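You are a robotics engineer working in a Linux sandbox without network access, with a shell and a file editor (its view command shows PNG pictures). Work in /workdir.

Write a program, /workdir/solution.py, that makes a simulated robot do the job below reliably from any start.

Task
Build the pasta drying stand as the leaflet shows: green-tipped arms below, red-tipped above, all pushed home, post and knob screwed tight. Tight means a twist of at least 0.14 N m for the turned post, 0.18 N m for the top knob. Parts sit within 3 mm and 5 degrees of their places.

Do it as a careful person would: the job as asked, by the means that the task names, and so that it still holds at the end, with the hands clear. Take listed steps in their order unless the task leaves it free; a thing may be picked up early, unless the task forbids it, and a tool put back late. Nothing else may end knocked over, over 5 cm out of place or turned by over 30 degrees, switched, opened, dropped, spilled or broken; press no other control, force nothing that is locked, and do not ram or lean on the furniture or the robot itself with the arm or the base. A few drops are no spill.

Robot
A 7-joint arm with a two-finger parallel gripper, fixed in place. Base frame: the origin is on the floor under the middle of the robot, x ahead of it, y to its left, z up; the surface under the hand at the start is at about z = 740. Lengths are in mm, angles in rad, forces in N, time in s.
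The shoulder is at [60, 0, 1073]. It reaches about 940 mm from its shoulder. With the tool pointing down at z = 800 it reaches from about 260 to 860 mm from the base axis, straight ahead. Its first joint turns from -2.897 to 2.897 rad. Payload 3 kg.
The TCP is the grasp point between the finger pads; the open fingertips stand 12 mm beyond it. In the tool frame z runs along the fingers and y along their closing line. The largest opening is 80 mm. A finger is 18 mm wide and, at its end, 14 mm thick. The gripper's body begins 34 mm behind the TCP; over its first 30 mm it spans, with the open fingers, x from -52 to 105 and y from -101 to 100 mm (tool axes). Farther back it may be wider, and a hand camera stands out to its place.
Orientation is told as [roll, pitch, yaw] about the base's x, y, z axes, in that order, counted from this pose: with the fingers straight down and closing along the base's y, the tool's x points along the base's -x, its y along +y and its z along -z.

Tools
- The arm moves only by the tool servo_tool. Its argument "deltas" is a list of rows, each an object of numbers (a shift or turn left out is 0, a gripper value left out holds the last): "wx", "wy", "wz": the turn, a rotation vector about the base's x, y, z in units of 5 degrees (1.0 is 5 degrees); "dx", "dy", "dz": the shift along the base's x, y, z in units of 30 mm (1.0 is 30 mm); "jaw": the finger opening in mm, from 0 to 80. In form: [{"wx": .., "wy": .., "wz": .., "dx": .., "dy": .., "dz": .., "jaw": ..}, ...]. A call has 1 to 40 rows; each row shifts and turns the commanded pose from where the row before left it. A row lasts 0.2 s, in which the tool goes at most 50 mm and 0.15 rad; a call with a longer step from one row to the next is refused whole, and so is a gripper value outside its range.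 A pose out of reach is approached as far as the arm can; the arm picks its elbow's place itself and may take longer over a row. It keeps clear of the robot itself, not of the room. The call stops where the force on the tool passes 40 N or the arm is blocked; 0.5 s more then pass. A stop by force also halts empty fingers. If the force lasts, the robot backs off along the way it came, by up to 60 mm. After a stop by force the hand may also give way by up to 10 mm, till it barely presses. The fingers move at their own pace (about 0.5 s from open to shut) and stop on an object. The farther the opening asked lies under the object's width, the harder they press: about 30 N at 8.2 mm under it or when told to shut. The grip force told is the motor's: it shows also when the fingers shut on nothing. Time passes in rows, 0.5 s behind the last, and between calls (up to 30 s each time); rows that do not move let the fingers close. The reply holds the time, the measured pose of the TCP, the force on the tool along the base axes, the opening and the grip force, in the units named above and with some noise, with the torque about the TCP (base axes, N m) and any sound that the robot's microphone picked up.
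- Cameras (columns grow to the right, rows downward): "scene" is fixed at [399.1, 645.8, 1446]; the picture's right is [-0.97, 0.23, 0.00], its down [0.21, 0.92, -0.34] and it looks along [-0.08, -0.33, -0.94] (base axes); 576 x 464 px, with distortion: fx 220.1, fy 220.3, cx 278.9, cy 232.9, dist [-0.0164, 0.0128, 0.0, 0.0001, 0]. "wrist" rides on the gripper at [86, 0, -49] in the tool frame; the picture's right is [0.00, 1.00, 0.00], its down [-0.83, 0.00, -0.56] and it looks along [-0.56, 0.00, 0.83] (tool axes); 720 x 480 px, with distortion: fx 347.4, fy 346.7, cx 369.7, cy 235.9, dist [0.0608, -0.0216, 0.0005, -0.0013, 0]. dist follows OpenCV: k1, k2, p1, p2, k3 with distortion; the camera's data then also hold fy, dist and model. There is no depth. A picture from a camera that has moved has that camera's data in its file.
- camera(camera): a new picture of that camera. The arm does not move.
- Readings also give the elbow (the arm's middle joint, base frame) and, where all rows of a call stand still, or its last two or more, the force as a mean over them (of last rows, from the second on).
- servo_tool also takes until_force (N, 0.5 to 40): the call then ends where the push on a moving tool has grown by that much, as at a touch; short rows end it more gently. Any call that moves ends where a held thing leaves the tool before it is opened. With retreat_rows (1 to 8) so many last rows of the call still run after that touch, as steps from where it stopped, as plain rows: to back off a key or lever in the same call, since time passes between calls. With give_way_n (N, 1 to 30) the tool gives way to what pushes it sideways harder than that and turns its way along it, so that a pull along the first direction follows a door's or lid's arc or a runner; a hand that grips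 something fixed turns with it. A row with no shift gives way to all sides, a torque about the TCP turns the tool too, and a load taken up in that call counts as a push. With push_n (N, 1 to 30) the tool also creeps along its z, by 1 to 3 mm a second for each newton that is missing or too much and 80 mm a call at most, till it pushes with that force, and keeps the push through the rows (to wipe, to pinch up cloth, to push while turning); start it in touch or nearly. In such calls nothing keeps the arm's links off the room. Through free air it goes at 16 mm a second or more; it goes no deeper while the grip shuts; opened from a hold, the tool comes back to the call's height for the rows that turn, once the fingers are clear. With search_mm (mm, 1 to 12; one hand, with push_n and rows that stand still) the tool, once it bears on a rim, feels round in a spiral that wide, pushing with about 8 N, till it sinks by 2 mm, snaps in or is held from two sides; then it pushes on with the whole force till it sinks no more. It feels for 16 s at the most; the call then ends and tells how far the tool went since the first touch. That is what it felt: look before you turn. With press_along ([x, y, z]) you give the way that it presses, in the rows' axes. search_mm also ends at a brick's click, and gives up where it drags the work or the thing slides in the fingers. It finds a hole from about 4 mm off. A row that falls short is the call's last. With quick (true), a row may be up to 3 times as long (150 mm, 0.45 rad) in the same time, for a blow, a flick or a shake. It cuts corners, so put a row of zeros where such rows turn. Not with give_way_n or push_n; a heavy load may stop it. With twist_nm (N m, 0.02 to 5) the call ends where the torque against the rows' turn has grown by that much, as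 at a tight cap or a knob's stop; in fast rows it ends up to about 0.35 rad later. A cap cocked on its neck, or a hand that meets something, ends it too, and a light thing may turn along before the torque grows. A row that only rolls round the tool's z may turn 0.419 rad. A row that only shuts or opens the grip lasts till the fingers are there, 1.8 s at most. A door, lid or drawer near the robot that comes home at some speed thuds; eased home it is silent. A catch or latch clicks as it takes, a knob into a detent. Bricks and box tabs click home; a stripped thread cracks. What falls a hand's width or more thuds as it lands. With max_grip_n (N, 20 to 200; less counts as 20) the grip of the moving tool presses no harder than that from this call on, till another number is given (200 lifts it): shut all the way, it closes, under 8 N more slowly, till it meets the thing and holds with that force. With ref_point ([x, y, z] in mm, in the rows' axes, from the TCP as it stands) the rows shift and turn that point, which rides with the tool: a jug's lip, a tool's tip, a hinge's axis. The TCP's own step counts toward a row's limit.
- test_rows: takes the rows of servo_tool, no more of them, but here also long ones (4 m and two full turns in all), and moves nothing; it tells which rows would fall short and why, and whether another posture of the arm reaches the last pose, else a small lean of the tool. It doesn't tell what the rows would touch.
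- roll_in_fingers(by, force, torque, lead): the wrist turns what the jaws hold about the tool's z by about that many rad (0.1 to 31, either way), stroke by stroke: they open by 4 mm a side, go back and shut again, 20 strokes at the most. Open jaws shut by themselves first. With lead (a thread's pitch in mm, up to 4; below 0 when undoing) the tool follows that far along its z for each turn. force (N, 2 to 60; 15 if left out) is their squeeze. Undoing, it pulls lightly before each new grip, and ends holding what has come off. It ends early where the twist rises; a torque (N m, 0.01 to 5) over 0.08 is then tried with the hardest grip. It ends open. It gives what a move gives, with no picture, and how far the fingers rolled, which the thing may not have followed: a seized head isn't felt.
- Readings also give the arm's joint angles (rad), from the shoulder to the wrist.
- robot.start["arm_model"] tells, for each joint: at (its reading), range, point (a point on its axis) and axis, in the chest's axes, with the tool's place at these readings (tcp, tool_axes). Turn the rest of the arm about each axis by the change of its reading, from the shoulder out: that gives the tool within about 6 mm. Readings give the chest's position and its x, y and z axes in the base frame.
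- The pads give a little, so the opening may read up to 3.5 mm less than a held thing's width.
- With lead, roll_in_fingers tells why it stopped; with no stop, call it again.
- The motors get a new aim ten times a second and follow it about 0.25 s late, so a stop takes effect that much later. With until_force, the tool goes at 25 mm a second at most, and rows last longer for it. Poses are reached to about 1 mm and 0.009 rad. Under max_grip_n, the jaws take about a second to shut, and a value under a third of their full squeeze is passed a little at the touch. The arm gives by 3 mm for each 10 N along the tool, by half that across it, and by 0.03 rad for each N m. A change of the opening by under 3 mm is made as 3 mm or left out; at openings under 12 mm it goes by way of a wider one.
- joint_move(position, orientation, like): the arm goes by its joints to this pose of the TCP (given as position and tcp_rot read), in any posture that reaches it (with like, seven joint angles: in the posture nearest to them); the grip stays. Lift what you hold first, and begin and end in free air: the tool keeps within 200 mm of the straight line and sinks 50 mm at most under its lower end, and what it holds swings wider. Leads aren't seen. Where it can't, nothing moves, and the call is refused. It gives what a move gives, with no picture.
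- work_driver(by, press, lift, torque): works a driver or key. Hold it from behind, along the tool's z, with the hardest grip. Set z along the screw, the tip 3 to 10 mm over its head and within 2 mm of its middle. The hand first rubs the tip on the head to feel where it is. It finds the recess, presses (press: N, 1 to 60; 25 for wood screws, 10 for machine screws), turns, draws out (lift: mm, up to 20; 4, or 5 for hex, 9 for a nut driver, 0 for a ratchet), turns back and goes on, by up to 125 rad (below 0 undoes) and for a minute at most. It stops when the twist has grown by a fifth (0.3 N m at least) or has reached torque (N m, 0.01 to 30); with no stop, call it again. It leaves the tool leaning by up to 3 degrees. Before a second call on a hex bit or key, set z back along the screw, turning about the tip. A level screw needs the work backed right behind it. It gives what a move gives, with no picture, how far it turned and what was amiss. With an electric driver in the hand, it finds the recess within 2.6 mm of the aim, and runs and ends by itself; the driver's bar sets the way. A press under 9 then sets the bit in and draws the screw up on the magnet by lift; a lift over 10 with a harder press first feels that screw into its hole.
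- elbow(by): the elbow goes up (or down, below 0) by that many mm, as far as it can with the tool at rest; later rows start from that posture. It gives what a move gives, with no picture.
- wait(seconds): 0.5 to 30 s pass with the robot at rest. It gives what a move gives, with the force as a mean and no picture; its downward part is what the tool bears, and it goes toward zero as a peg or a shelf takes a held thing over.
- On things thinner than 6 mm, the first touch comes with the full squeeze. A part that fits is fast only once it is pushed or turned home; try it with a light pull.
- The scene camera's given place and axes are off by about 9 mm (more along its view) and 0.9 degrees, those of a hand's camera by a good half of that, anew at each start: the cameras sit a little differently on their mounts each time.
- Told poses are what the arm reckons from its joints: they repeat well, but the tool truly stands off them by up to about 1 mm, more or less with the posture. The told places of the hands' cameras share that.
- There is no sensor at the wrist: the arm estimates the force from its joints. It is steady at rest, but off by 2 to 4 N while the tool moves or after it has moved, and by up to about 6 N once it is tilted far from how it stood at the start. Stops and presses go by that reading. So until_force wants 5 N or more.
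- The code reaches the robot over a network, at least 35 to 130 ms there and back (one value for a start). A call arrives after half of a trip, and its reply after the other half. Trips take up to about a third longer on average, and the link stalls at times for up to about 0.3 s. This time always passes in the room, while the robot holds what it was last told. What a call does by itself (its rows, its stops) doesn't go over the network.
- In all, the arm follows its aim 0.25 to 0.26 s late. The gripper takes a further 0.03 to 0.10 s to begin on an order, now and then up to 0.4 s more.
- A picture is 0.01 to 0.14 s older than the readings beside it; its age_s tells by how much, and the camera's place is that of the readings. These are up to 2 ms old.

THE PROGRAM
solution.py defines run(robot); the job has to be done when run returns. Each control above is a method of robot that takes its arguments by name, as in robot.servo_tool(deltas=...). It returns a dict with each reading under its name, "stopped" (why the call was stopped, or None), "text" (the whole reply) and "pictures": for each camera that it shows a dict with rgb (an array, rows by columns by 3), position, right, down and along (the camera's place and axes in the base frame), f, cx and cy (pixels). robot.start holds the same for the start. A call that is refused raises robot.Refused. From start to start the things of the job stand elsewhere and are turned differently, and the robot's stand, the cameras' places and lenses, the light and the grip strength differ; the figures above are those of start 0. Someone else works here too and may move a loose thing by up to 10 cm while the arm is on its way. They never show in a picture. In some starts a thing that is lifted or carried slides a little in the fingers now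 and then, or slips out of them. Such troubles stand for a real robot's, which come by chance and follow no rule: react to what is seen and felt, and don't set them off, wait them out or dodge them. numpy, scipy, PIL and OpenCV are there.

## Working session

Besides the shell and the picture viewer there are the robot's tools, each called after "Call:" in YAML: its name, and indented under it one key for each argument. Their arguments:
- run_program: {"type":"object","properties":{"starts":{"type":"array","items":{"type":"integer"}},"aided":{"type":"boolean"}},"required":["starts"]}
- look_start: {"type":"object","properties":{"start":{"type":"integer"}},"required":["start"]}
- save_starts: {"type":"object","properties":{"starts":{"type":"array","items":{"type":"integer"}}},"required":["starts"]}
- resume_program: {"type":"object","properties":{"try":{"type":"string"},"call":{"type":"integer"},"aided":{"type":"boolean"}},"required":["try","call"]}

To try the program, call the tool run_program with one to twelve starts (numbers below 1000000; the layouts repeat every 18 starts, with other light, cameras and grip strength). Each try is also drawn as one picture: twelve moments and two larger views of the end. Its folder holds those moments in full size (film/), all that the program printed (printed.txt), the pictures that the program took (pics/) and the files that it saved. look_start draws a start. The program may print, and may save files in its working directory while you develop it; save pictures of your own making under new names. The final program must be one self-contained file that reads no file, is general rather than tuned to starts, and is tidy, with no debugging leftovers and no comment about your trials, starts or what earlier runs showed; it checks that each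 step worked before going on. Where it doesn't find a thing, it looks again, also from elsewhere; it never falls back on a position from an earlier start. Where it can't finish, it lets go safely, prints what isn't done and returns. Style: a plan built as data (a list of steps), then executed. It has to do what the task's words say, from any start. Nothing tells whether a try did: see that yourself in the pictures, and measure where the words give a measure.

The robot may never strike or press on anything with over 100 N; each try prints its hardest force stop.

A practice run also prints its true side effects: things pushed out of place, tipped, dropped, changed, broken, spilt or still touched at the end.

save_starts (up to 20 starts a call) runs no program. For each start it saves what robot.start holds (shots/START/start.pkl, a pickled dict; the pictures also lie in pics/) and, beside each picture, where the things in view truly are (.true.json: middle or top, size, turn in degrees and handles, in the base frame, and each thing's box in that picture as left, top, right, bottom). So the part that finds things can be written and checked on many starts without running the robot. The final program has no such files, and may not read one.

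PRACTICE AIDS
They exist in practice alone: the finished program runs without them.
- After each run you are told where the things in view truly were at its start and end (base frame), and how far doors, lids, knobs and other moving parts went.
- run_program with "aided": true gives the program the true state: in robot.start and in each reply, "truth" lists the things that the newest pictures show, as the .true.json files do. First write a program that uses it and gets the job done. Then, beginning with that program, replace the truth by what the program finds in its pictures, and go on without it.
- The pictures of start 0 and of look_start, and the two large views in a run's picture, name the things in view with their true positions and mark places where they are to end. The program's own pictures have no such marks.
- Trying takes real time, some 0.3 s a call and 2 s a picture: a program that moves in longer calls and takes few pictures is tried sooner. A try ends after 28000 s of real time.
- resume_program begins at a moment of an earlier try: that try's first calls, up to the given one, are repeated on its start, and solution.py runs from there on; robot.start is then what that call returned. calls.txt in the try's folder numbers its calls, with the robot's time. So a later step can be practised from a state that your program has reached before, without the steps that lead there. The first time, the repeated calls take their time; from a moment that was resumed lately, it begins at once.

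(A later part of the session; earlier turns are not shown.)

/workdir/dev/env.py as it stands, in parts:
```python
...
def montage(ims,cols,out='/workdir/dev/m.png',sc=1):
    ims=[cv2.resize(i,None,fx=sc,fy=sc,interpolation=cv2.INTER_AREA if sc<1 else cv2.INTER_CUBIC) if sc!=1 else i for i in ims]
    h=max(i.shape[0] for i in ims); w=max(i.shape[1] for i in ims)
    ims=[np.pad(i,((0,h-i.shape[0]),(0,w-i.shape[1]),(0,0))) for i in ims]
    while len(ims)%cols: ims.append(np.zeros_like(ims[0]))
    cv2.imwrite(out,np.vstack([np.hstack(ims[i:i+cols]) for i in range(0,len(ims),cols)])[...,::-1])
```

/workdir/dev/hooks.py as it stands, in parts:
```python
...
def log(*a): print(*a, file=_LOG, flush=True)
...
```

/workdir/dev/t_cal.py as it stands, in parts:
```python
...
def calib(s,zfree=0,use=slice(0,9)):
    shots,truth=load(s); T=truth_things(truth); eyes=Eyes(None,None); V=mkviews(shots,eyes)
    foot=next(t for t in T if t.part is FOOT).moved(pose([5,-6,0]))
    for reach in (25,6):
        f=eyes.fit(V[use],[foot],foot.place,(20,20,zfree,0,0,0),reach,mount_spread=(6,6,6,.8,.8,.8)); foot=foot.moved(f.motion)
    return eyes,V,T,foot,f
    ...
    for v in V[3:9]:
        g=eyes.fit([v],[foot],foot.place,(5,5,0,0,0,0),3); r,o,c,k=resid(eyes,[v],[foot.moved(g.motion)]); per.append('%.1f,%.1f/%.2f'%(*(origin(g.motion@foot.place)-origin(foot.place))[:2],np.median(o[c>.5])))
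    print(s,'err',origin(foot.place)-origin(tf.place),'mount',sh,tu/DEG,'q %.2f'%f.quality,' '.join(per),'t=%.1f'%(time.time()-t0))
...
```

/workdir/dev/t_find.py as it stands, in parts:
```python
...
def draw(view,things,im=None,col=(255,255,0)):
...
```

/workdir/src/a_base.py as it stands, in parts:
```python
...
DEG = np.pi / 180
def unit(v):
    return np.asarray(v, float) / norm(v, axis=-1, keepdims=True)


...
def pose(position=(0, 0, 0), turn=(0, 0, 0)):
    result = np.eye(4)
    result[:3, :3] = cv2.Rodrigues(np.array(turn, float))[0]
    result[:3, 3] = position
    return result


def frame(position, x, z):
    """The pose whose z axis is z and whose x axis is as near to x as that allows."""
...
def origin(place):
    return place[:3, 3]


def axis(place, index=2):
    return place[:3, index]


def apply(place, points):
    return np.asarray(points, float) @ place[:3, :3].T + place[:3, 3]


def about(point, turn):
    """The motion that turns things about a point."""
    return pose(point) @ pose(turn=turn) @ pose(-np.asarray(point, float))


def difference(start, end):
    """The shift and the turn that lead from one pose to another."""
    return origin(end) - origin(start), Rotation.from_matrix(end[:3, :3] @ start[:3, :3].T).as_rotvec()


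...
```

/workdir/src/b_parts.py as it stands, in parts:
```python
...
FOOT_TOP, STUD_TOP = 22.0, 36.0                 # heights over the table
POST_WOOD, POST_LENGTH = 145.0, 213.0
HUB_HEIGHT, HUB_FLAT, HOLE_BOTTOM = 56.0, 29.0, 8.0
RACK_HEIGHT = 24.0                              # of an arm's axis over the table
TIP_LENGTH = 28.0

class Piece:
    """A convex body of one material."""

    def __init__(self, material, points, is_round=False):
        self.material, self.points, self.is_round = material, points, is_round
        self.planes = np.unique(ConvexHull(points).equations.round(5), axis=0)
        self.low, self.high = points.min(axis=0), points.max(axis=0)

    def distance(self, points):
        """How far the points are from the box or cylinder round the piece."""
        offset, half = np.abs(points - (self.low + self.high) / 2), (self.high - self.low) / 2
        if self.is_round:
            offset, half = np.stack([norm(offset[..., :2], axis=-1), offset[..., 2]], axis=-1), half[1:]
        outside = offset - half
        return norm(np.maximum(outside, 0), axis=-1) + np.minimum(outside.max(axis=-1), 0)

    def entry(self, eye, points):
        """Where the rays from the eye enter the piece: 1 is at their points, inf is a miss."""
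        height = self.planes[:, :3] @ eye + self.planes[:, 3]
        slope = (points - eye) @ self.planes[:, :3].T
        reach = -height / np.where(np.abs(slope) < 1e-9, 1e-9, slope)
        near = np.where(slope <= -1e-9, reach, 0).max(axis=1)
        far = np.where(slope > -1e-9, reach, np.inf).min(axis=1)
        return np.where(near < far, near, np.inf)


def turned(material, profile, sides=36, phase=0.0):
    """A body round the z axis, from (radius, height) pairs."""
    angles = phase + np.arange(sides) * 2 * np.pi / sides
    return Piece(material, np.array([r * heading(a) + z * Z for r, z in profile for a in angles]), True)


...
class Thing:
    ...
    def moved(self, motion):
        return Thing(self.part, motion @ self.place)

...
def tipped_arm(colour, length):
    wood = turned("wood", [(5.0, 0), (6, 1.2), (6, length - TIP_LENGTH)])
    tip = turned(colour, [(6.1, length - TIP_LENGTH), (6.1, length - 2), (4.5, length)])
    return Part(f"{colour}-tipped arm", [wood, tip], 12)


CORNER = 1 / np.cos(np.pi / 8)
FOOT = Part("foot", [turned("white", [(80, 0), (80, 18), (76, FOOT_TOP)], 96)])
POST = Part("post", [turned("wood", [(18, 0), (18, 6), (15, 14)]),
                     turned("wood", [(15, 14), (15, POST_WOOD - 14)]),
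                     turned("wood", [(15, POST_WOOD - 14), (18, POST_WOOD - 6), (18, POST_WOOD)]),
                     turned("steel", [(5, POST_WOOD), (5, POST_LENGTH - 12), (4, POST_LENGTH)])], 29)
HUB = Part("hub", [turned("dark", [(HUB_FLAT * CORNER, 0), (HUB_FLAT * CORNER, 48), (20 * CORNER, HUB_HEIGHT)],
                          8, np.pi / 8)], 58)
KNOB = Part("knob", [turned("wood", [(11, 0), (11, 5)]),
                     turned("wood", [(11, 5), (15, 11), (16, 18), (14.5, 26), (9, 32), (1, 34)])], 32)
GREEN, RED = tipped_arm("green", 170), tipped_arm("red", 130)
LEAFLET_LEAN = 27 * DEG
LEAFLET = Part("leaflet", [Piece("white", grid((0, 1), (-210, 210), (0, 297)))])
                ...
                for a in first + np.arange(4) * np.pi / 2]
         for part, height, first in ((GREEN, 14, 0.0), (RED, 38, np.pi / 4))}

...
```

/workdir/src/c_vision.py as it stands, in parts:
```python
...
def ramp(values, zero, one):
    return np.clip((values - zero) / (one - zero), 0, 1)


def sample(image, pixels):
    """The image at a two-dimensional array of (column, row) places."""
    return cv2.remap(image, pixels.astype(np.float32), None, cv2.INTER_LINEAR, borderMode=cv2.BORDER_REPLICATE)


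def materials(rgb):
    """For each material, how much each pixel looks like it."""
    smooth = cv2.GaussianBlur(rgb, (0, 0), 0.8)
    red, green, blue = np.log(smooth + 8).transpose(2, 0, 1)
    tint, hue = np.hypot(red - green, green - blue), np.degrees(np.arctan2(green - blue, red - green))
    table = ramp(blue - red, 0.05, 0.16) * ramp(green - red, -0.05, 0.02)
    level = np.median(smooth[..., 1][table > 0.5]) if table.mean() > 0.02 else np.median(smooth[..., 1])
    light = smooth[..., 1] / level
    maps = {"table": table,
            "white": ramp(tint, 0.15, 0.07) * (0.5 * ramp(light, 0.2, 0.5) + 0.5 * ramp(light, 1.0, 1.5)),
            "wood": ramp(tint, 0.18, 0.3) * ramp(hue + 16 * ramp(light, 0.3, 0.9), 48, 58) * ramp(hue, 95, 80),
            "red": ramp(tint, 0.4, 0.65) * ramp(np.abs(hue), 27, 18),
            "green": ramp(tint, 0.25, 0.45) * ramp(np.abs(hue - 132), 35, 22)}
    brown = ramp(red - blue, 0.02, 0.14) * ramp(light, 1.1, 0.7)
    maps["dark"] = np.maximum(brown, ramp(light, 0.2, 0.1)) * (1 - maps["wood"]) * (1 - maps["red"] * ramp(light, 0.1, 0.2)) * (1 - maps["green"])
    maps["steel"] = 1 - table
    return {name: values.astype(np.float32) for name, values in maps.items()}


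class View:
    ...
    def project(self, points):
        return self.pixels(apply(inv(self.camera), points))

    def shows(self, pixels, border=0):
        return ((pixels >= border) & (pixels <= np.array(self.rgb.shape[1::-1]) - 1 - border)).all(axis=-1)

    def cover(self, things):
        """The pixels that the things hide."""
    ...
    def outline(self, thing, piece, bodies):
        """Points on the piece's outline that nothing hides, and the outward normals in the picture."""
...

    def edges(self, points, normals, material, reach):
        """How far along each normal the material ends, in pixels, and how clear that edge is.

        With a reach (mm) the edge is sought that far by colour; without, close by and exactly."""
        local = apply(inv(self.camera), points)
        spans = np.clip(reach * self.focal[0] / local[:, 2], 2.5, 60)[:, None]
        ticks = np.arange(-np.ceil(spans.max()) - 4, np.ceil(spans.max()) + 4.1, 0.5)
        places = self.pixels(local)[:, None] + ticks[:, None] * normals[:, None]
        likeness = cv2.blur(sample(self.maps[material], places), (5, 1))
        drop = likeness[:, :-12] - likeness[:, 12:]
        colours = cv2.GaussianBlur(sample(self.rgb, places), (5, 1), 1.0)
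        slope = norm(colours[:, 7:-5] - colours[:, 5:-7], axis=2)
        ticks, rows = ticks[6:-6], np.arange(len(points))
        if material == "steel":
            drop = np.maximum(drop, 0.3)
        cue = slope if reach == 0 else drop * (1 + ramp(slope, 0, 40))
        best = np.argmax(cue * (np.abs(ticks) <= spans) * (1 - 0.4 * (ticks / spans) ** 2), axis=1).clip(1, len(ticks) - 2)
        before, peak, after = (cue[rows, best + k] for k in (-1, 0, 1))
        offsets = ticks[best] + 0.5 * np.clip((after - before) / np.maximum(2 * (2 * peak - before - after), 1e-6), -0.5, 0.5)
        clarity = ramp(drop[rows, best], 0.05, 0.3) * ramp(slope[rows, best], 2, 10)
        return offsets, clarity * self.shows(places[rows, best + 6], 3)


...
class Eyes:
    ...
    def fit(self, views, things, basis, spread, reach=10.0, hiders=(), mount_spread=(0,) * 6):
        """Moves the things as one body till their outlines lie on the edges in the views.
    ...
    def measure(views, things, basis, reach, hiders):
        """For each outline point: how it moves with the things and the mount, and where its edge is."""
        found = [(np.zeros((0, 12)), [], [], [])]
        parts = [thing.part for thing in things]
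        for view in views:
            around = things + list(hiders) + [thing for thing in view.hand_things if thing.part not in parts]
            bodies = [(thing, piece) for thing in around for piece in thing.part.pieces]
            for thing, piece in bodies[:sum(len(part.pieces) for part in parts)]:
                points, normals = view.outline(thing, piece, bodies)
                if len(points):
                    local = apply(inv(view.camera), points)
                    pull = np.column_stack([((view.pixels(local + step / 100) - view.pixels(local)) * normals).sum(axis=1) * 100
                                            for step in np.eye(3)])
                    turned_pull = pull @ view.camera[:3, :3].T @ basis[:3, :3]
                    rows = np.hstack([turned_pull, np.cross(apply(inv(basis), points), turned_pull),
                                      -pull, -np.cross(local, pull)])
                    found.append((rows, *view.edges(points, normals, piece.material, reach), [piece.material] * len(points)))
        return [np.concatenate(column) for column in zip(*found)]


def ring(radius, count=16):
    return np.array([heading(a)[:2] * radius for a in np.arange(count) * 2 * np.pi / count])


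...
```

View /workdir/dev/m.png

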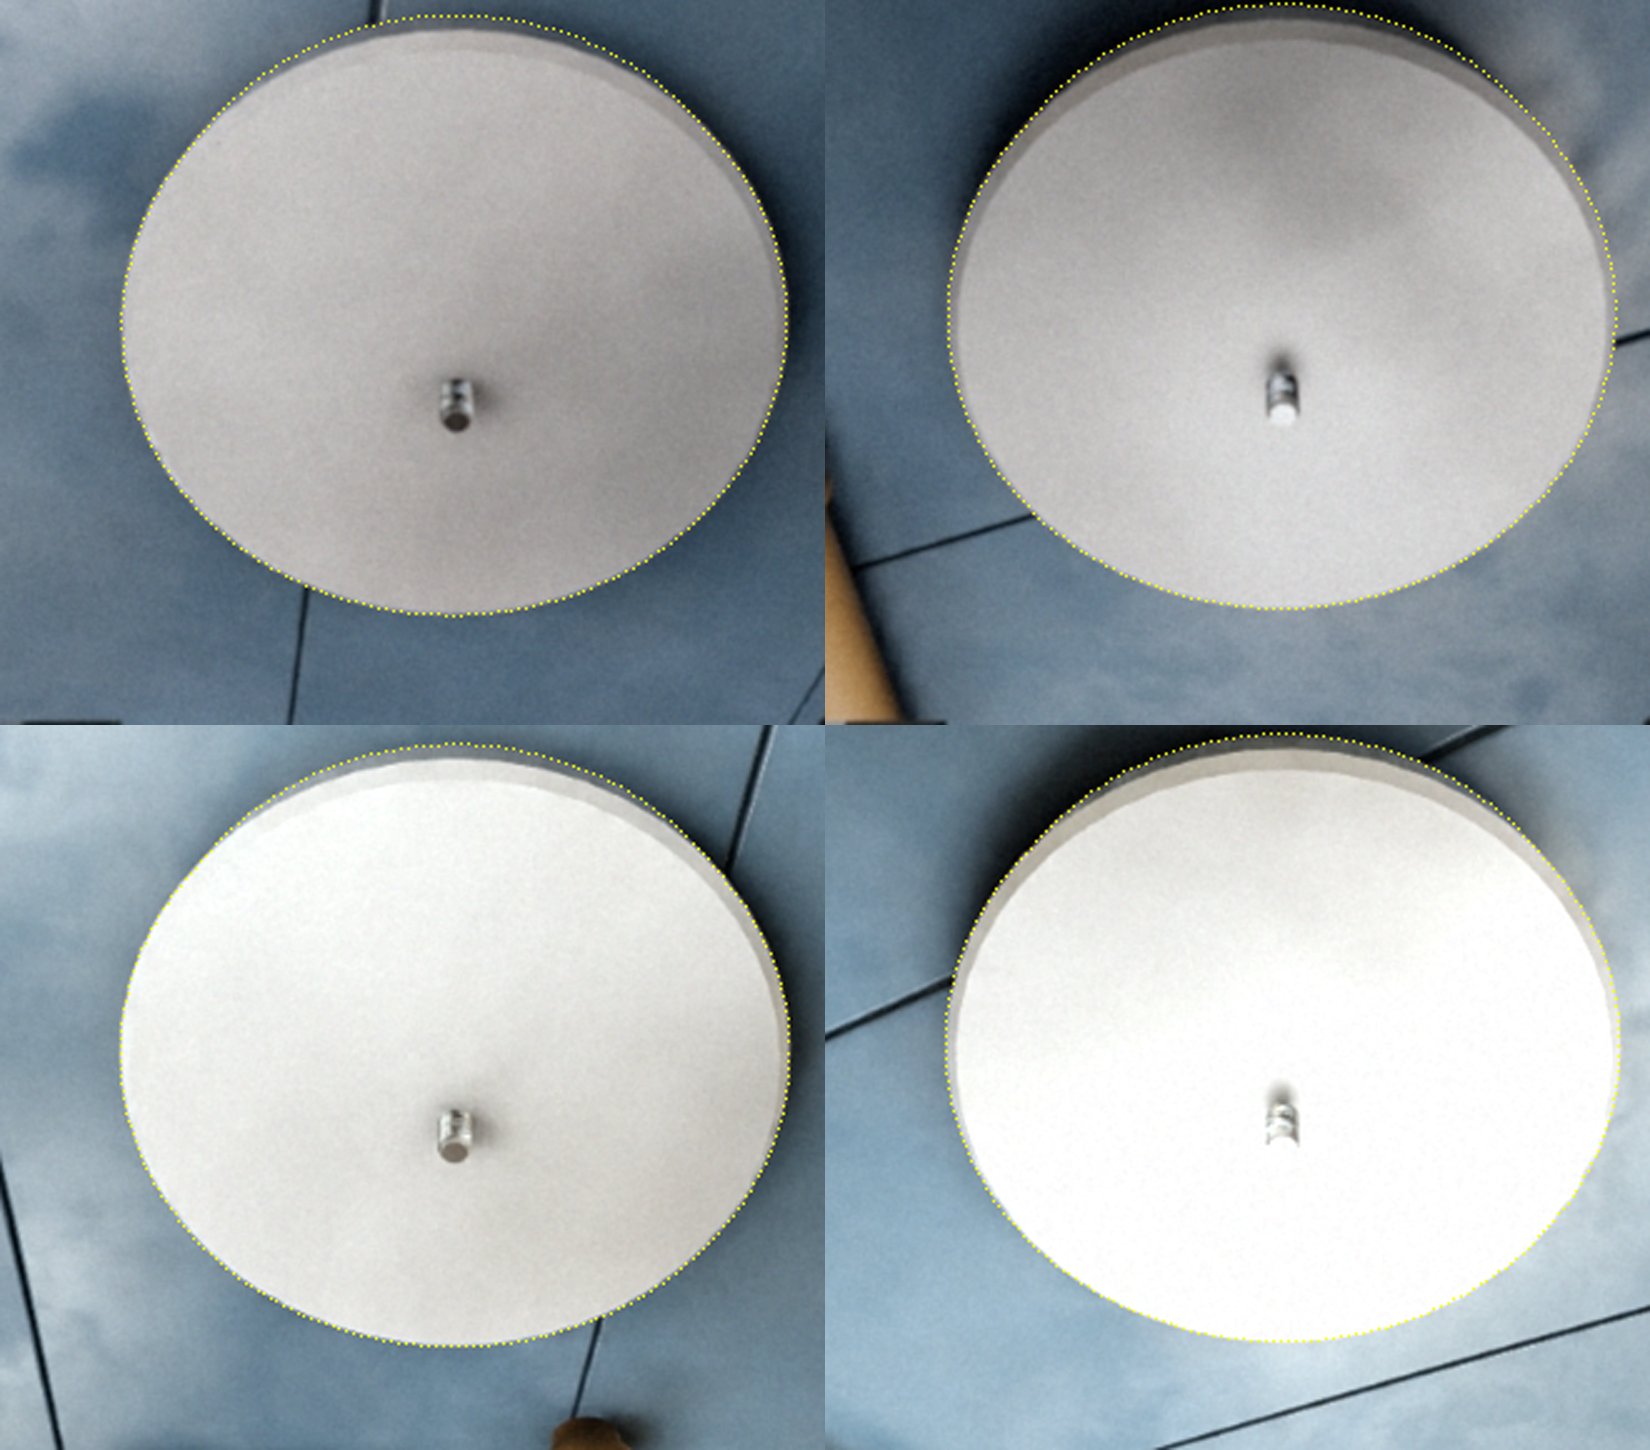

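```bash
cd /workdir && python3 - <<'EOF'
import re
s=open('src/b_parts.py').read()
s=s.replace('''[turned("white", [(80, 0), (80, 18), (76, FOOT_TOP)], 96)])''','''[turned("white", [(80, 18), (76, FOOT_TOP)], 96), turned(None, [(79, 0), (79, 17)], 24)])''')
s=s.replace('''"""A convex body of one material."""''','''"""A convex body of one material; without one, its outline is not looked for."""''')
open('src/b_parts.py','w').write(s)
s=open('src/c_vision.py').read()
s=s.replace('''                points, normals = view.outline(thing, piece, bodies)
                if len(points):''','''                points, normals = view.outline(thing, piece, bodies) if piece.material else ([], [])
                if len(points):''')
open('src/c_vision.py','w').write(s)
EOF
cat > dev/t_dims.py <<'EOF'
exec(open('/workdir/dev/t_cal.py').read())
from scipy.optimize import least_squares
def edge_pts(v,th,hiders):
    bodies=[(t,p) for t in [th]+hiders+v.hand_things for p in t.part.pieces]; out=[]
    for i,p in enumerate(th.part.pieces):
        if not p.material or p.material=='steel': continue
        P,n=v.outline(th,p,bodies)
        if len(P)<3: continue
        o,c=v.edges(P,n,p.material,0); uv=(v.project(P)+o[:,None]*n)[c>.7]
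        if len(uv):
            K=np.array([[v.focal[0],0,v.centre[0]],[0,v.focal[1],v.centre[1]],[0,0,1]])
            out.append((i,cv2.undistortPoints(uv[:,None].astype(float),K,v.distortion)[:,0]))
    return out
def hull_dist(cam,pts,e):
    l=apply(inv(cam),pts); l=l[l[:,2]>5]; E=ConvexHull(l[:,:2]/l[:,2:]).equations
    return (e@E[:,:2].T+E[:,2]).max(1)*347
def rings(profile,sides,phase=0): 
    a=phase+np.arange(sides)*2*np.pi/sides; return np.vstack([np.c_[r*np.cos(a),r*np.sin(a),np.full(sides,z)] for r,z in profile])
def optimise(obs,model,d0,free):
    d0=np.array(d0,float); n=len(d0); k=len(free)
    def res(x):
        pcs=model(x[:n]); R=[(x[:n]-d0)*0.3]
        for j,(place,views) in enumerate(obs):
            w=np.zeros(6); w[free]=x[n+j*k:n+j*k+k]; pl=pose(w[:3])@about(origin(place),w[3:]/100)@place
            for cam,eds in views:
                for i,e in eds: R.append(hull_dist(cam,apply(pl,pcs[i]),e))
        return np.concatenate(R)
    r=least_squares(res,np.r_[d0,np.zeros(k*len(obs))],loss='soft_l1',f_scale=.4,max_nfev=12,diff_step=None); print(r.x[:n],'mad %.2f -> %.2f'%(np.median(abs(res(np.r_[d0,np.zeros(k*len(obs))]))),np.median(abs(r.fun))))
C={s:calib(s) for s in DATA}
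for s,(eyes,V,T,foot,f) in C.items():
    tf=next(t for t in T if t.part is FOOT); e2,_,_,f2,_=calib(s,5)
    per=[]
    for v in V[3:9]:
        g=eyes.fit([v],[foot],foot.place,(5,5,0,0,0,0),3); per.append('%.1f,%.1f'%(*(origin(g.motion@foot.place)-origin(foot.place))[:2],))
    print(s,origin(foot.place)-origin(tf.place),'zfree %.1f'%(origin(f2.place)[2]-740),'q %.2f'%f.quality,*per)
def observe(part,vi,spread):
    obs=[]; ims=[]
    for s,(eyes,V,T,foot,f) in C.items():
        if vi>=len(V): continue
        cands=[t for t in T if t.part is part]; th=min(cands,key=lambda t:norm(t.middle-origin(V[vi].tool)))
        vs=[V[vi]]+([v for v in V[3:9]] if part is not FOOT else V[4:9])
        g=eyes.fit(vs,[th],pose(origin(th.place)),spread,3); t2=th.moved(g.motion)
        obs.append((t2.place,[(v.camera,edge_pts(v,t2,[])) for v in vs]))
        uv=V[vi].project(t2.middle).astype(int); im=draw(V[vi],[t2]); ims.append(cv2.getRectSubPix(im,(170,170) if part in(HUB,KNOB) else (170,340),(float(uv[0]),float(uv[1]))))
    return obs,ims
if len(sys.argv)>1:
  obs,_=observe(FOOT,3,(3,3,0,0,0,0)); optimise(obs,lambda d:[rings([(d[0],d[1]),(d[2],22)],96)],[80,18,76],[0,1])
  obs,i1=observe(HUB,10,(3,3,0,0,0,5)); optimise(obs,lambda d:[rings([(d[0]*CORNER,0),(d[0]*CORNER,d[1]),(d[2]*CORNER,d[3])],8,np.pi/8)],[29,48,20,56],[0,1,5])
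  obs,i2=observe(KNOB,11,(3,3,0,0,0,0)); optimise(obs,lambda d:[rings([(d[0],0),(d[0],5)],36),rings([(d[1],5),(d[2],11),(d[3],18),(d[4],26),(d[5],32),(1,34)],36)],[11,11,15,16,14.5,9],[0,1])
  obs,i3=observe(POST,9,(3,3,0,0,0,3)); optimise(obs,lambda d:[rings([(d[0],0),(d[0],d[2]),(d[1],d[3])],36),rings([(d[1],d[3]),(d[1],d[4]-d[6])],36),rings([(d[1],d[4]-d[6]),(d[7],d[4]-d[5]),(d[7],d[4])],36)],[18,15,6,14,145,6,14,18],[0,1,5])
  for part,vi in ((GREEN,12),(RED,13)):
    obs,i4=observe(part,vi,(3,3,0,0,0,3)); L=part.length
    optimise(obs,lambda d:[rings([(d[5],0),(d[0],1.2),(d[0],L-d[1])],36),rings([(d[2],L-d[1]),(d[2],d[6]-d[3]),(d[4],d[6])],36)],[6,28,6.1,2,4.5,5,L],[0,1,5])
  a=np.hstack([cv2.resize(i,None,fx=2.2,fy=2.2,interpolation=cv2.INTER_CUBIC) for i in i1[:3]+i2[:2]]); b=np.hstack([cv2.resize(i,None,fx=2.2,fy=2.2,interpolation=cv2.INTER_CUBIC) for i in i3[:3]+i4[:2]])
  cv2.imwrite('/workdir/dev/m.png',np.vstack([a,b])[...,::-1])
EOF
time python3 dev/t_dims.py dims
```

```text
0 [0.1  0.49 0.  ] zfree 1.9 q 0.94 -0.0,0.0 0.1,-0.1 -0.1,-0.1 0.1,0.0 -0.1,-0.3 -0.0,-0.0
15 [0.12 0.47 0.  ] zfree 0.6 q 0.91 -0.0,0.0 -0.2,0.1 0.1,-0.0 0.2,0.0 -0.2,0.4 0.0,-0.3
16 [0.09 0.12 0.  ] zfree 2.0 q 0.88 -0.0,-0.0 -1.3,-0.4 0.2,0.0 1.1,0.5 0.2,0.3 0.0,-0.1
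17 [-0.09  0.73  0.  ] zfree 2.5 q 0.94 -0.1,0.1 0.1,-0.2 0.6,0.1 0.1,0.0 0.0,-0.1 -0.0,-0.1
2 [0.03 0.03 0.  ] zfree 3.2 q 0.94 0.1,0.1 -0.5,-0.4 -0.1,0.1 -0.0,-0.0 -1.0,0.1 -0.0,0.1
6 [-0.25 -0.64  0.  ] zfree 5.2 q 0.89 -0.1,-0.0 0.2,-0.0 0.2,0.0 0.0,0.2 -0.2,-0.4 0.1,-0.0
7 [0.73 0.12 0.  ] zfree 0.5 q 0.96 -0.1,0.0 0.3,0.2 0.1,-0.0 0.0,0.0 0.5,-0.3 -0.1,-0.1
8 [ 0.78 -0.15  0.  ] zfree 2.1 q 0.97 0.1,-0.0 -0.2,-0.2 0.4,0.2 -0.1,0.0 0.6,0.5 -0.0,0.1
[80.   17.98 76.17] mad 0.19 -> 0.19
[28.95 47.87 18.01 55.68] mad 0.40 -> 0.38
[12.03 12.72 15.89 16.15 14.8  10.27] mad 0.72 -> 0.39
[ 17.73  14.01   8.19  12.78 144.73   5.88  13.18  17.82] mad 1.17 -> 0.30
[  5.9   30.67   5.84   2.4    3.85   4.94 168.34] mad 0.50 -> 0.36
[  5.8   30.41   5.99   2.63   4.31   4.94 128.32] mad 0.60 -> 0.48
real	0m22.385s
user	0m25.505s
sys	0m1.808s
```

View /workdir/dev/m.png

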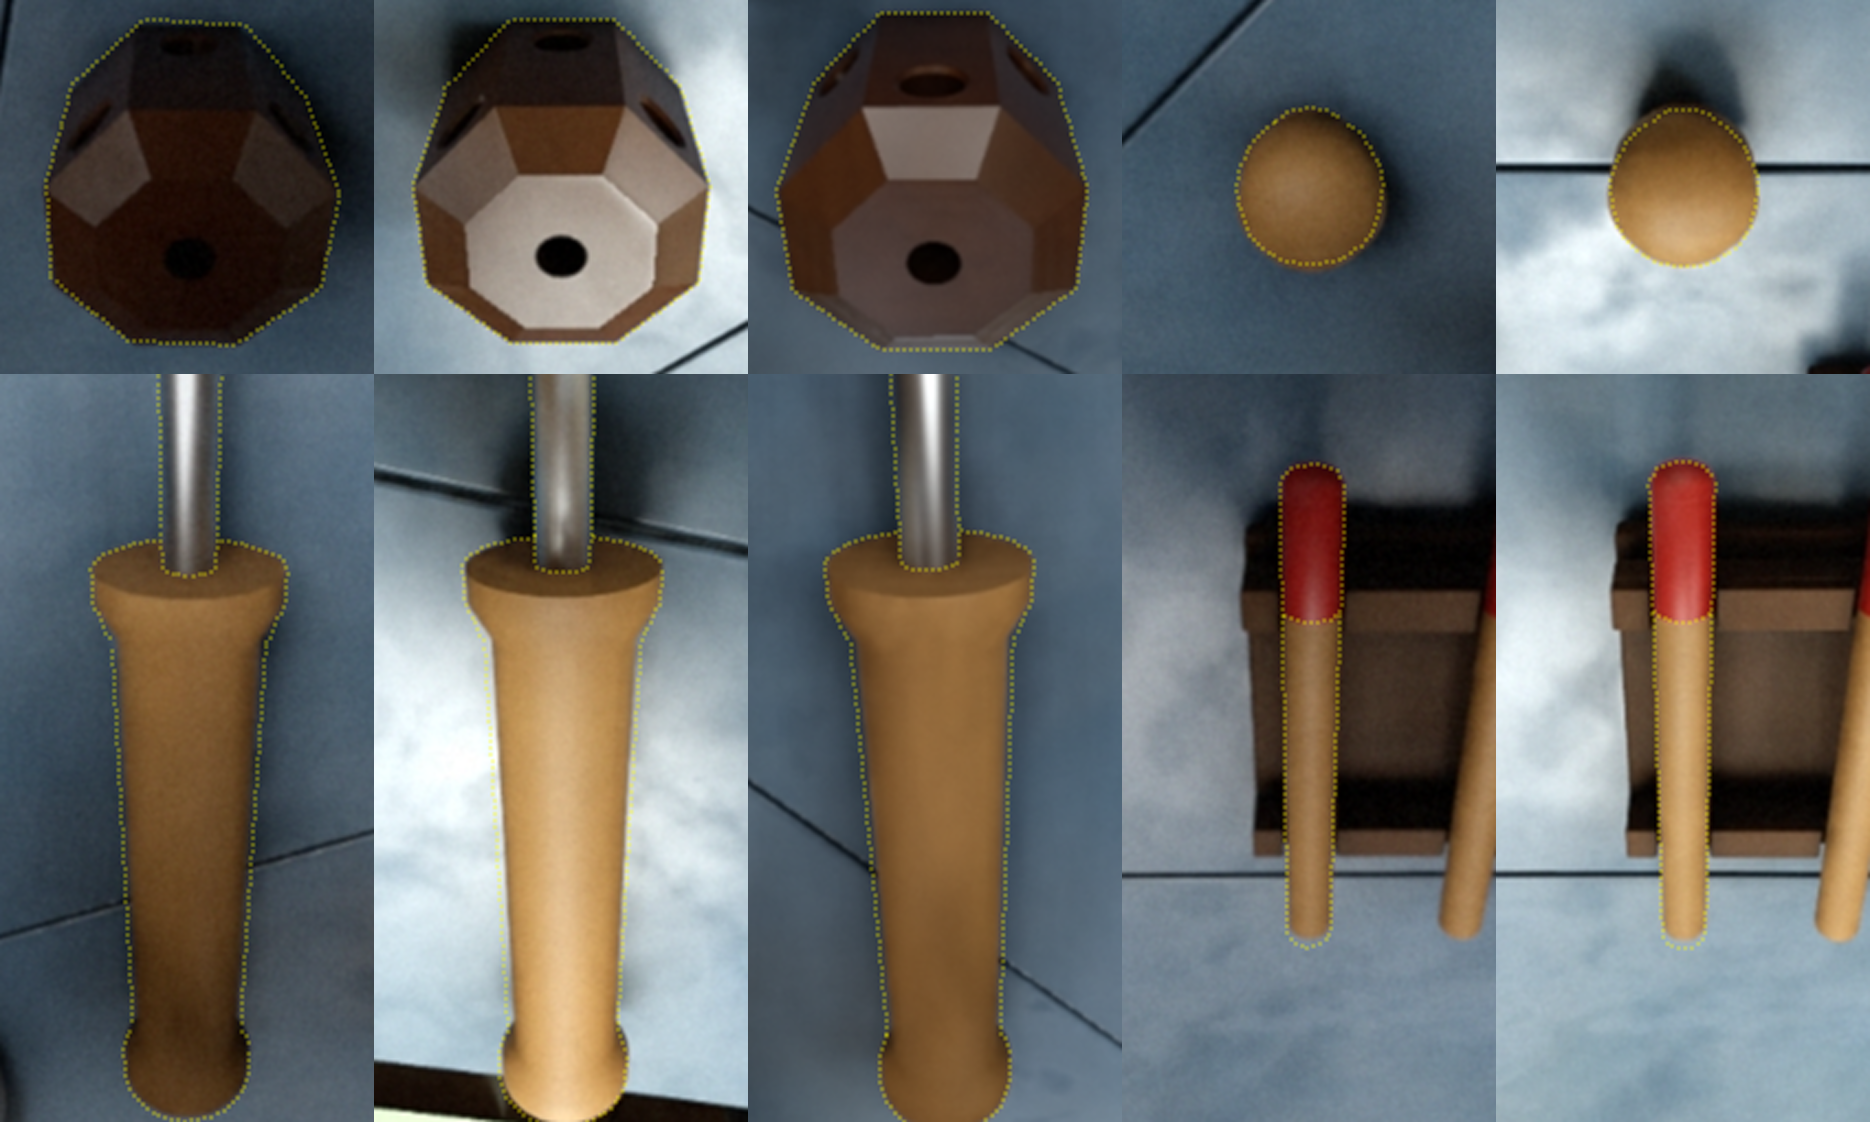

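```bash
cd /workdir && python3 - <<'EOF'
s=open('src/b_parts.py').read()
s=s.replace('TIP_LENGTH = 28.0','TIP_LENGTH = 30.0')
s=s.replace('''[(5.0, 0), (6, 1.2), (6, length - TIP_LENGTH)]''','''[(4.8, 0), (5.95, 1.5), (5.95, length - TIP_LENGTH)]''')
s=s.replace('''[(6.1, length - TIP_LENGTH), (6.1, length - 2), (4.5, length)]''','''[(5.95, length - TIP_LENGTH), (5.95, length - 3), (4, length)]''')
s=s.replace('''[(18, 0), (18, 6), (15, 14)]''','''[(17.9, 0), (17.9, 7), (14, 14)]''').replace('''[(15, 14), (15, POST_WOOD - 14)]''','''[(14, 14), (14, POST_WOOD - 14)]''')
s=s.replace('''[(15, POST_WOOD - 14), (18, POST_WOOD - 6), (18, POST_WOOD)]''','''[(14, POST_WOOD - 14), (17.9, POST_WOOD - 6), (17.9, POST_WOOD)]''').replace("POST_LENGTH)])], 29)","POST_LENGTH)])], 28)")
s=s.replace('(20 * CORNER, HUB_HEIGHT)','(18 * CORNER, HUB_HEIGHT)')
s=s.replace('''[(11, 0), (11, 5)]''','''[(12, 0), (12, 5)]''').replace('''[(11, 5), (15, 11), (16, 18), (14.5, 26), (9, 32), (1, 34)]''','''[(12, 5), (15.7, 11), (16, 18), (14.8, 26), (10, 32), (1, 34)]''')
open('src/b_parts.py','w').write(s)
EOF
cat > dev/t_dims2.py <<'EOF'
import sys; sys.argv=sys.argv[:1]
import io,contextlib
with contextlib.redirect_stdout(io.StringIO()): exec(open('/workdir/dev/t_dims.py').read())
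zs=[5,8,11,14,18,22,26,29,32,34]
obs,i2=observe(KNOB,11,(3,3,0,0,0,0)); optimise(obs,lambda d:[rings([(d[10],0),(d[10],5)],36),rings(list(zip(d[:10],zs)),36)],[12,14,15.7,15.9,16,15.6,14.8,12.5,10,3,12],[0,1])
obs,i3=observe(POST,9,(3,3,0,0,0,3)); optimise(obs,lambda d:[rings([(d[0],0),(d[0],d[2]),(d[1],d[3])],36),rings([(d[1],d[3]),(d[1],d[4]-d[6])],36),rings([(d[1],d[4]-d[6]),(d[7],d[4]-d[5]),(d[7],d[4])],36)],[17.9,14,7,14,145,6,14,17.9],[0,1,5])
for part,vi in ((GREEN,12),(RED,13)):
    obs,i4=observe(part,vi,(3,3,0,0,0,3)); L=part.length
    optimise(obs,lambda d:[rings([(d[5],0),(d[0],d[7]),(d[0],d[6]-d[1])],36),rings([(d[2],d[6]-d[1]),(d[2],d[6]-d[3]),(d[4],d[6])],36)],[5.95,30,5.95,3,4,4.8,L,1.5],[0,1,5])
ims=[]
for s,(eyes,V,T,foot,f) in C.items():
    L=[t for t in T if t.part is LEAFLET]
    if not L: continue
    th=L[0]; b=frame(origin(th.place),np.cross(axis(th.place,1),Z),Z); g=eyes.fit(V[:9],[th],b,(15,15,0,0,4,3),25); sh,tu=difference(th.place,g.motion@th.place); print(s,sh@b[:3,:3],tu@b[:3,:3]/DEG,g.quality)
    if s in(15,6): ims+=[draw(v,[th.moved(g.motion)],col=(255,0,0)) for v in (V[1],V[5])]
montage(ims,2)
# hue/light of wood vs hub
for s,(eyes,V,T,foot,f) in C.items():
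    out=f'{s:2d}'
    for part,mat in((HUB,'dark'),(POST,'wood'),(KNOB,'wood'),(GREEN,'wood')):
        H=[];Lg=[];M=[]
        for v in V:
            th=[t for t in T if t.part is part][0]; m=np.zeros((480,720),np.uint8); pc=th.part.pieces[1 if part in(POST,KNOB) else 0]
            cv2.fillConvexPoly(m,cv2.convexHull(v.project(apply(th.place,pc.points)).astype(np.int32)),1); m=cv2.erode(m,np.ones((5,5)))*(1-v.cover(v.hand_things))>0
            if not v.shows(v.project(th.middle),20): continue
            sm=cv2.GaussianBlur(v.rgb,(0,0),.8); r,g_,b=np.log(sm[m]+8).T; H.append(np.degrees(np.arctan2(g_-b,r-g_))); Lg.append(sm[m][:,1]/np.median(sm[...,1][v.maps['table']>.5])); M.append(v.maps[mat][m])
        H,Lg,M=map(np.concatenate,(H,Lg,M)); out+=f' | {part.name[:4]} hue %d %d %d light %.2f %.2f %.2f ok %.2f'%(*np.percentile(H,[5,50,95]),*np.percentile(Lg,[5,50,95]),M.mean())
    print(out)
EOF
time python3 dev/t_dims2.py
```

```text
[12.   14.82 16.02 15.9  16.   16.02 14.58 12.78  9.86  3.   12.23] mad 0.40 -> 0.32
[ 17.73  13.86   8.31  12.82 144.67   5.88  13.18  17.81] mad 0.42 -> 0.33
[  5.9   29.53   5.83   2.96   3.75   3.92 169.45   2.77] mad 0.41 -> 0.37
[  5.8   28.85   5.98   2.73   4.29   3.9  129.08   2.81] mad 0.53 -> 0.48
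0 [ 2.63 -0.4   0.  ] [-0.    0.91  0.21] 0.751964762857165
15 [3.29 0.29 0.  ] [-0.    0.63 -0.41] 0.7188889397377946
16 [2.08 0.55 0.  ] [0.   1.53 0.52] 0.7489269209706595
17 [2.86 0.3  0.  ] [0.   1.35 0.28] 0.7475289841593471
2 [ 0.6  -0.61  0.  ] [-0.    1.04  0.01] 0.6722141627109542
6 [ 0.93 -0.89  0.  ] [-0.    0.77 -0.13] 0.7260970541361056
7 [ 4.2 -1.5  0. ] [ 0.   -1.08 -0.09] 0.7753669907213836
8 [ 3.31 -2.12  0.  ] [0.   0.61 0.48] 0.7498911954269913
 0 | hub hue -33 30 42 light 0.08 0.20 0.64 ok 0.92 | post hue 55 59 61 light 0.41 0.93 1.46 ok 0.99 | knob hue 55 59 61 light 0.38 0.89 1.18 ok 0.99 | gree hue 54 58 61 light 0.51 0.90 1.30 ok 0.98
15 | hub hue 4 41 52 light 0.10 0.46 1.25 ok 0.62 | post hue 58 62 64 light 0.59 1.03 1.28 ok 0.99 | knob hue 59 61 64 light 0.37 0.85 1.13 ok 1.00 | gree hue 59 62 64 light 0.52 0.97 1.20 ok 0.99
16 | hub hue -10 31 44 light 0.05 0.32 0.98 ok 0.88 | post hue 54 58 60 light 0.41 0.89 1.16 ok 0.97 | knob hue 53 58 61 light 0.36 0.83 1.61 ok 0.97 | gree hue 53 58 60 light 0.59 0.99 1.32 ok 0.97
17 | hub hue -81 39 48 light 0.04 0.36 0.90 ok 0.86 | post hue 55 59 62 light 0.24 0.85 1.32 ok 0.99 | knob hue 56 60 62 light 0.23 0.78 1.19 ok 0.99 | gree hue 53 59 61 light 0.19 0.74 1.19 ok 0.95
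 2 | hub hue -98 22 43 light 0.04 0.28 0.72 ok 0.87 | post hue 50 57 59 light 0.35 0.95 1.22 ok 0.90 | knob hue 54 57 60 light 0.33 0.84 1.23 ok 0.96 | gree hue 52 58 62 light 0.63 0.93 1.20 ok 0.87
 6 | hub hue -34 28 42 light 0.09 0.32 0.84 ok 0.90 | post hue 52 56 59 light 0.36 0.97 1.34 ok 0.97 | knob hue 49 56 58 light 0.23 0.90 1.34 ok 0.92 | gree hue 49 54 57 light 0.48 0.97 1.26 ok 0.95
 7 | hub hue 6 35 45 light 0.05 0.35 0.88 ok 0.93 | post hue 53 58 60 light 0.32 0.98 1.32 ok 0.97 | knob hue 52 58 60 light 0.28 0.80 1.18 ok 0.96 | gree hue 53 57 59 light 0.52 0.93 1.10 ok 0.98
 8 | hub hue -67 40 47 light 0.07 0.37 0.97 ok 0.81 | post hue 60 62 63 light 0.50 0.90 1.26 ok 1.00 | knob hue 55 60 62 light 0.23 0.75 1.15 ok 0.98 | gree hue 56 60 62 light 0.55 0.98 1.30 ok 0.98
real	0m26.402s
user	0m28.351s
sys	0m1.943s
```

View /workdir/dev/m.png

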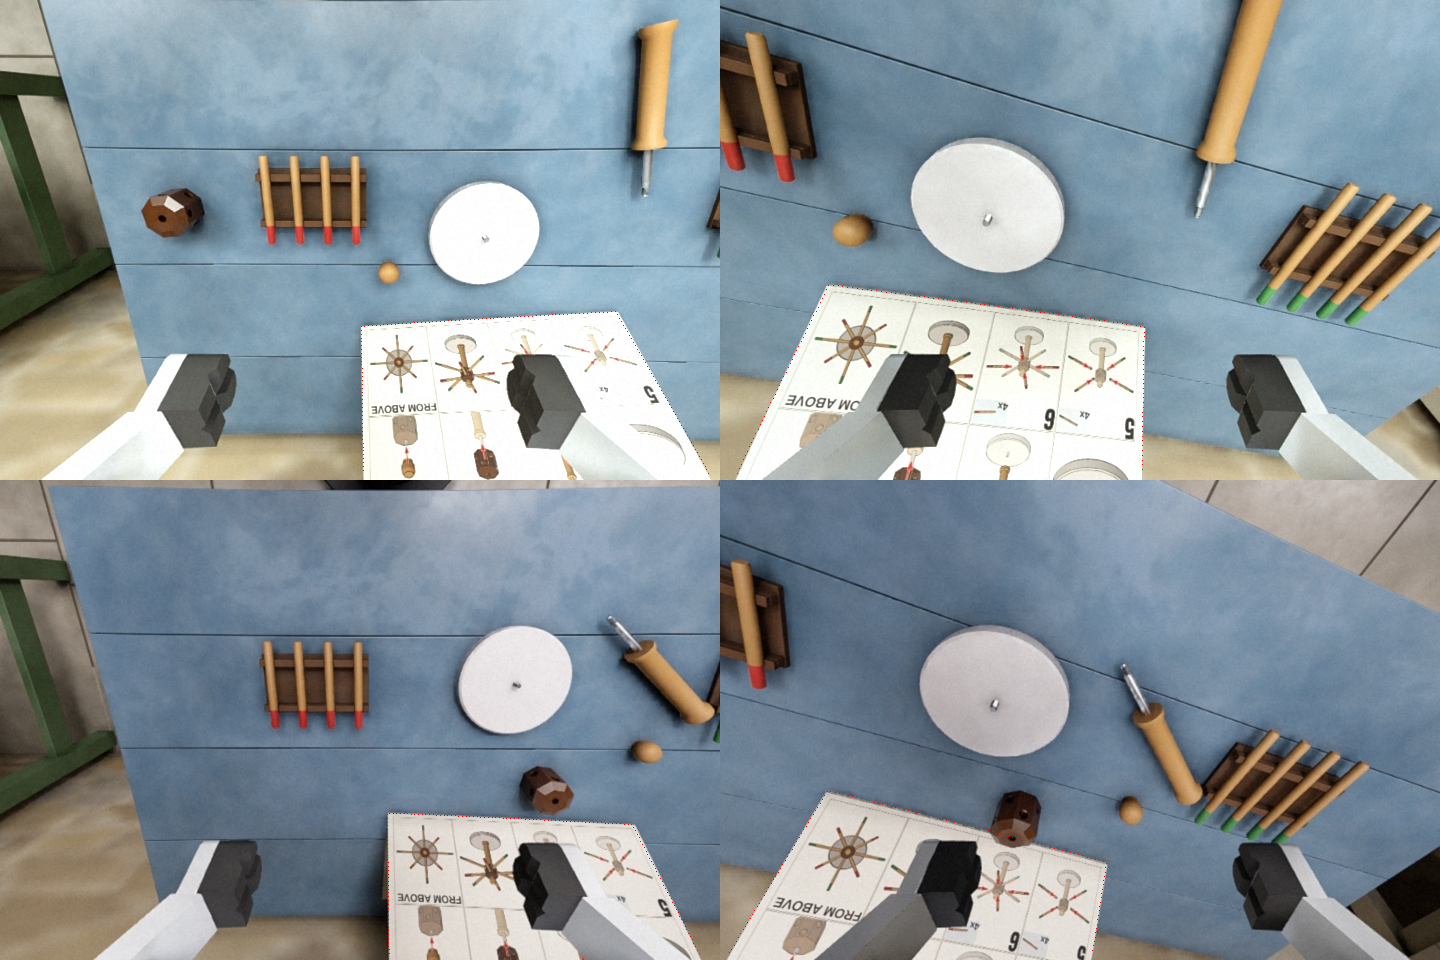

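```bash
cd /workdir && python3 - <<'EOF'
s=open('src/b_parts.py').read()
s=s.replace('TIP_LENGTH = 30.0','TIP_LENGTH = 29.5').replace('LEAFLET_LEAN = 27','LEAFLET_LEAN = 28')
s=s.replace('''[(4.8, 0), (5.95, 1.5), (5.95, length - TIP_LENGTH)]''','''[(3.9, 0), (5.9, 3), (5.9, length - TIP_LENGTH)]''')
s=s.replace('''[(5.95, length - TIP_LENGTH), (5.95, length - 3), (4, length)]''','''[(5.9, length - TIP_LENGTH), (5.9, length - 3), (3.9, length)]''')
s=s.replace('''[(17.9, 0), (17.9, 7), (14, 14)]''','''[(17.8, 0), (17.8, 8), (13.9, 13)]''').replace('''[(14, 14), (14, POST_WOOD - 14)]''','''[(13.9, 13), (13.9, POST_WOOD - 13)]''')
s=s.replace('''[(14, POST_WOOD - 14), (17.9, POST_WOOD - 6), (17.9, POST_WOOD)]''','''[(13.9, POST_WOOD - 13), (17.8, POST_WOOD - 6), (17.8, POST_WOOD)]''')
s=s.replace('''[(12, 5), (15.7, 11), (16, 18), (14.8, 26), (10, 32), (1, 34)]''','''[(12, 5), (14.8, 8), (16, 11), (16, 22), (14.6, 26), (10, 32), (3, 34)]''')
open('src/b_parts.py','w').write(s)
s=open('src/c_vision.py').read()
s=s.replace("ramp(hue + 16 * ramp(light, 0.3, 0.9), 48, 58)","ramp(hue + 6 * ramp(light, 0.3, 0.9), 50, 56)")
s=s.replace('''    def edges(self''','''    def hole_evidence(self, hub):
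        """Above 0 where the hub's low and high holes are as its pose says, below where they are swapped."""
        tone = np.log(cv2.GaussianBlur(self.rgb, (0, 0), 0.8).sum(axis=2) + 20)
        spot = np.vstack([np.c_[np.zeros(12), ring(radius, 12)] for radius in (1.5, 3.5, 5.5, 7.5)])
        evidence = 0.0
        for face in range(8):
            side = hub.place @ pose(turn=Z * face * np.pi / 4) @ pose(X * HUB_FLAT)
            facing = axis(side, 0) @ unit(origin(self.camera) - apply(side, Z * 26))
            pixels = np.array([self.project(apply(side, spot + Z * height)) for height in HOLE_HEIGHTS])
            if facing > 0.15 and self.shows(pixels).all():
                low, high = sample(tone, pixels).std(axis=1) + 0.01
                evidence += facing * np.log(low / high) * (-1) ** face
        return evidence

    def edges(self''')
open('src/c_vision.py','w').write(s)
s=open('src/b_parts.py').read()
s=s.replace("RACK_HEIGHT = 24.0 ","HOLE_HEIGHTS = 14.0, 38.0\nRACK_HEIGHT = 24.0 ").replace("in ((GREEN, 14, 0.0), (RED, 38, np.pi / 4))}","in zip((GREEN, RED), HOLE_HEIGHTS, (0, np.pi / 4))}")
open('src/b_parts.py','w').write(s)
EOF
cat > dev/t_hole.py <<'EOF'
import sys; sys.argv=sys.argv[:1]
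import io,contextlib
with contextlib.redirect_stdout(io.StringIO()): exec(open('/workdir/dev/t_dims.py').read())
ims=[]
for s,(eyes,V,T,foot,f) in C.items():
    th=[t for t in T if t.part is HUB][0]; out=f'{s:2d}'
    for vi in (10,3,4,5,6,7,8):
        v=V[vi]
        if not v.shows(v.project(th.middle),30): continue
        g=eyes.fit([v],[th],th.place,(5,5,0,0,0,8),6); t2=th.moved(g.motion); sh,tu=difference(th.place,t2.place)
        out+=' | %d: %.1f,%.1f,%.1f q%.2f ev %.2f'%(vi,sh[0],sh[1],tu[2]/DEG,g.quality,v.hole_evidence(t2))
    print(out)
    if s in (15,2):
      for part,vi in((GREEN,12),(RED,13)):
        th=min([t for t in T if t.part is part],key=lambda t:norm(t.middle-origin(V[vi].tool))); th=th.moved(eyes.fit([V[vi]],[th],pose(origin(th.place)),(3,3,0,0,0,2),3).motion)
        a,b=np.meshgrid(np.arange(-10,180,.4),np.arange(-30,50,.4)); sg=np.sign(np.mean([apply(inv(th.place),t.middle)[1] for t in T if t.part is part]))
        im=sample(V[vi].rgb,V[vi].project(apply(th.place,np.stack([0*a,b*sg,a],-1)))); im=(255*(im/255)**.6).astype(np.uint8)
        for k in range(0,180,10): cv2.line(im,(int((k+10)/.4),0),(int((k+10)/.4),14 if k%50 else 30),(255,255,0))
        ims.append(im)
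montage(ims,2,sc=1.6)
EOF
time python3 dev/t_hole.py
```

```text
 0 | 10: -0.1,-0.8,-0.5 q0.68 ev 1.11 | 3: -1.2,0.8,0.7 q1.00 ev 0.21 | 4: 0.1,0.7,0.5 q1.00 ev 2.06 | 5: -2.1,0.1,-0.3 q1.00 ev 3.70
15 | 10: 0.4,0.7,0.4 q0.78 ev 1.43 | 4: -1.8,0.9,0.7 q0.89 ev 3.87
16 | 10: 0.3,0.8,-0.2 q0.84 ev 1.60 | 3: 0.0,2.0,-0.4 q0.95 ev 0.60 | 4: -1.6,1.4,1.5 q0.90 ev 3.41 | 5: 0.9,0.3,-0.4 q0.85 ev 4.10 | 6: 3.7,-0.4,-7.8 q0.70 ev 3.77
17 | 10: 0.4,0.6,0.1 q0.59 ev 0.93 | 3: 0.0,0.0,0.0 q0.00 ev 0.99 | 4: 0.6,0.9,1.0 q1.00 ev 0.39 | 5: 0.6,0.9,0.7 q0.84 ev 4.49
 2 | 10: -0.2,-0.3,-0.7 q0.69 ev 1.67 | 3: -0.4,0.8,-0.5 q0.61 ev 4.75 | 4: -1.0,-0.1,1.2 q0.73 ev 2.83 | 7: -2.1,-0.3,1.2 q0.75 ev 2.40 | 8: -0.8,0.0,-1.5 q0.79 ev 3.33
 6 | 10: -0.2,-1.4,-0.0 q0.77 ev 1.66 | 4: -0.9,-1.3,0.4 q0.98 ev 3.42 | 5: -0.6,-1.7,1.6 q0.99 ev 3.26 | 6: -0.8,-1.9,-2.0 q0.96 ev 4.43 | 7: -0.5,-2.1,0.6 q0.75 ev 1.42
 7 | 10: 0.5,-0.0,-0.5 q0.72 ev 1.20 | 3: 0.1,-0.0,-0.6 q0.99 ev 3.82 | 4: 0.9,0.3,1.5 q0.94 ev 3.40 | 5: 0.6,-0.2,-0.7 q0.98 ev 3.23 | 6: 0.4,-0.4,-0.0 q1.00 ev 4.10 | 7: 0.7,-0.6,-0.3 q0.77 ev 0.52
 8 | 10: 0.7,-0.6,0.1 q0.67 ev 1.58 | 3: 0.2,0.3,1.5 q0.99 ev 4.43 | 4: 0.2,-0.5,3.6 q0.90 ev 2.57 | 5: 0.8,0.0,-0.6 q0.87 ev 3.06 | 7: 0.8,0.4,0.3 q0.79 ev 1.54
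real	0m11.292s
user	0m9.570s
sys	0m1.792s
```

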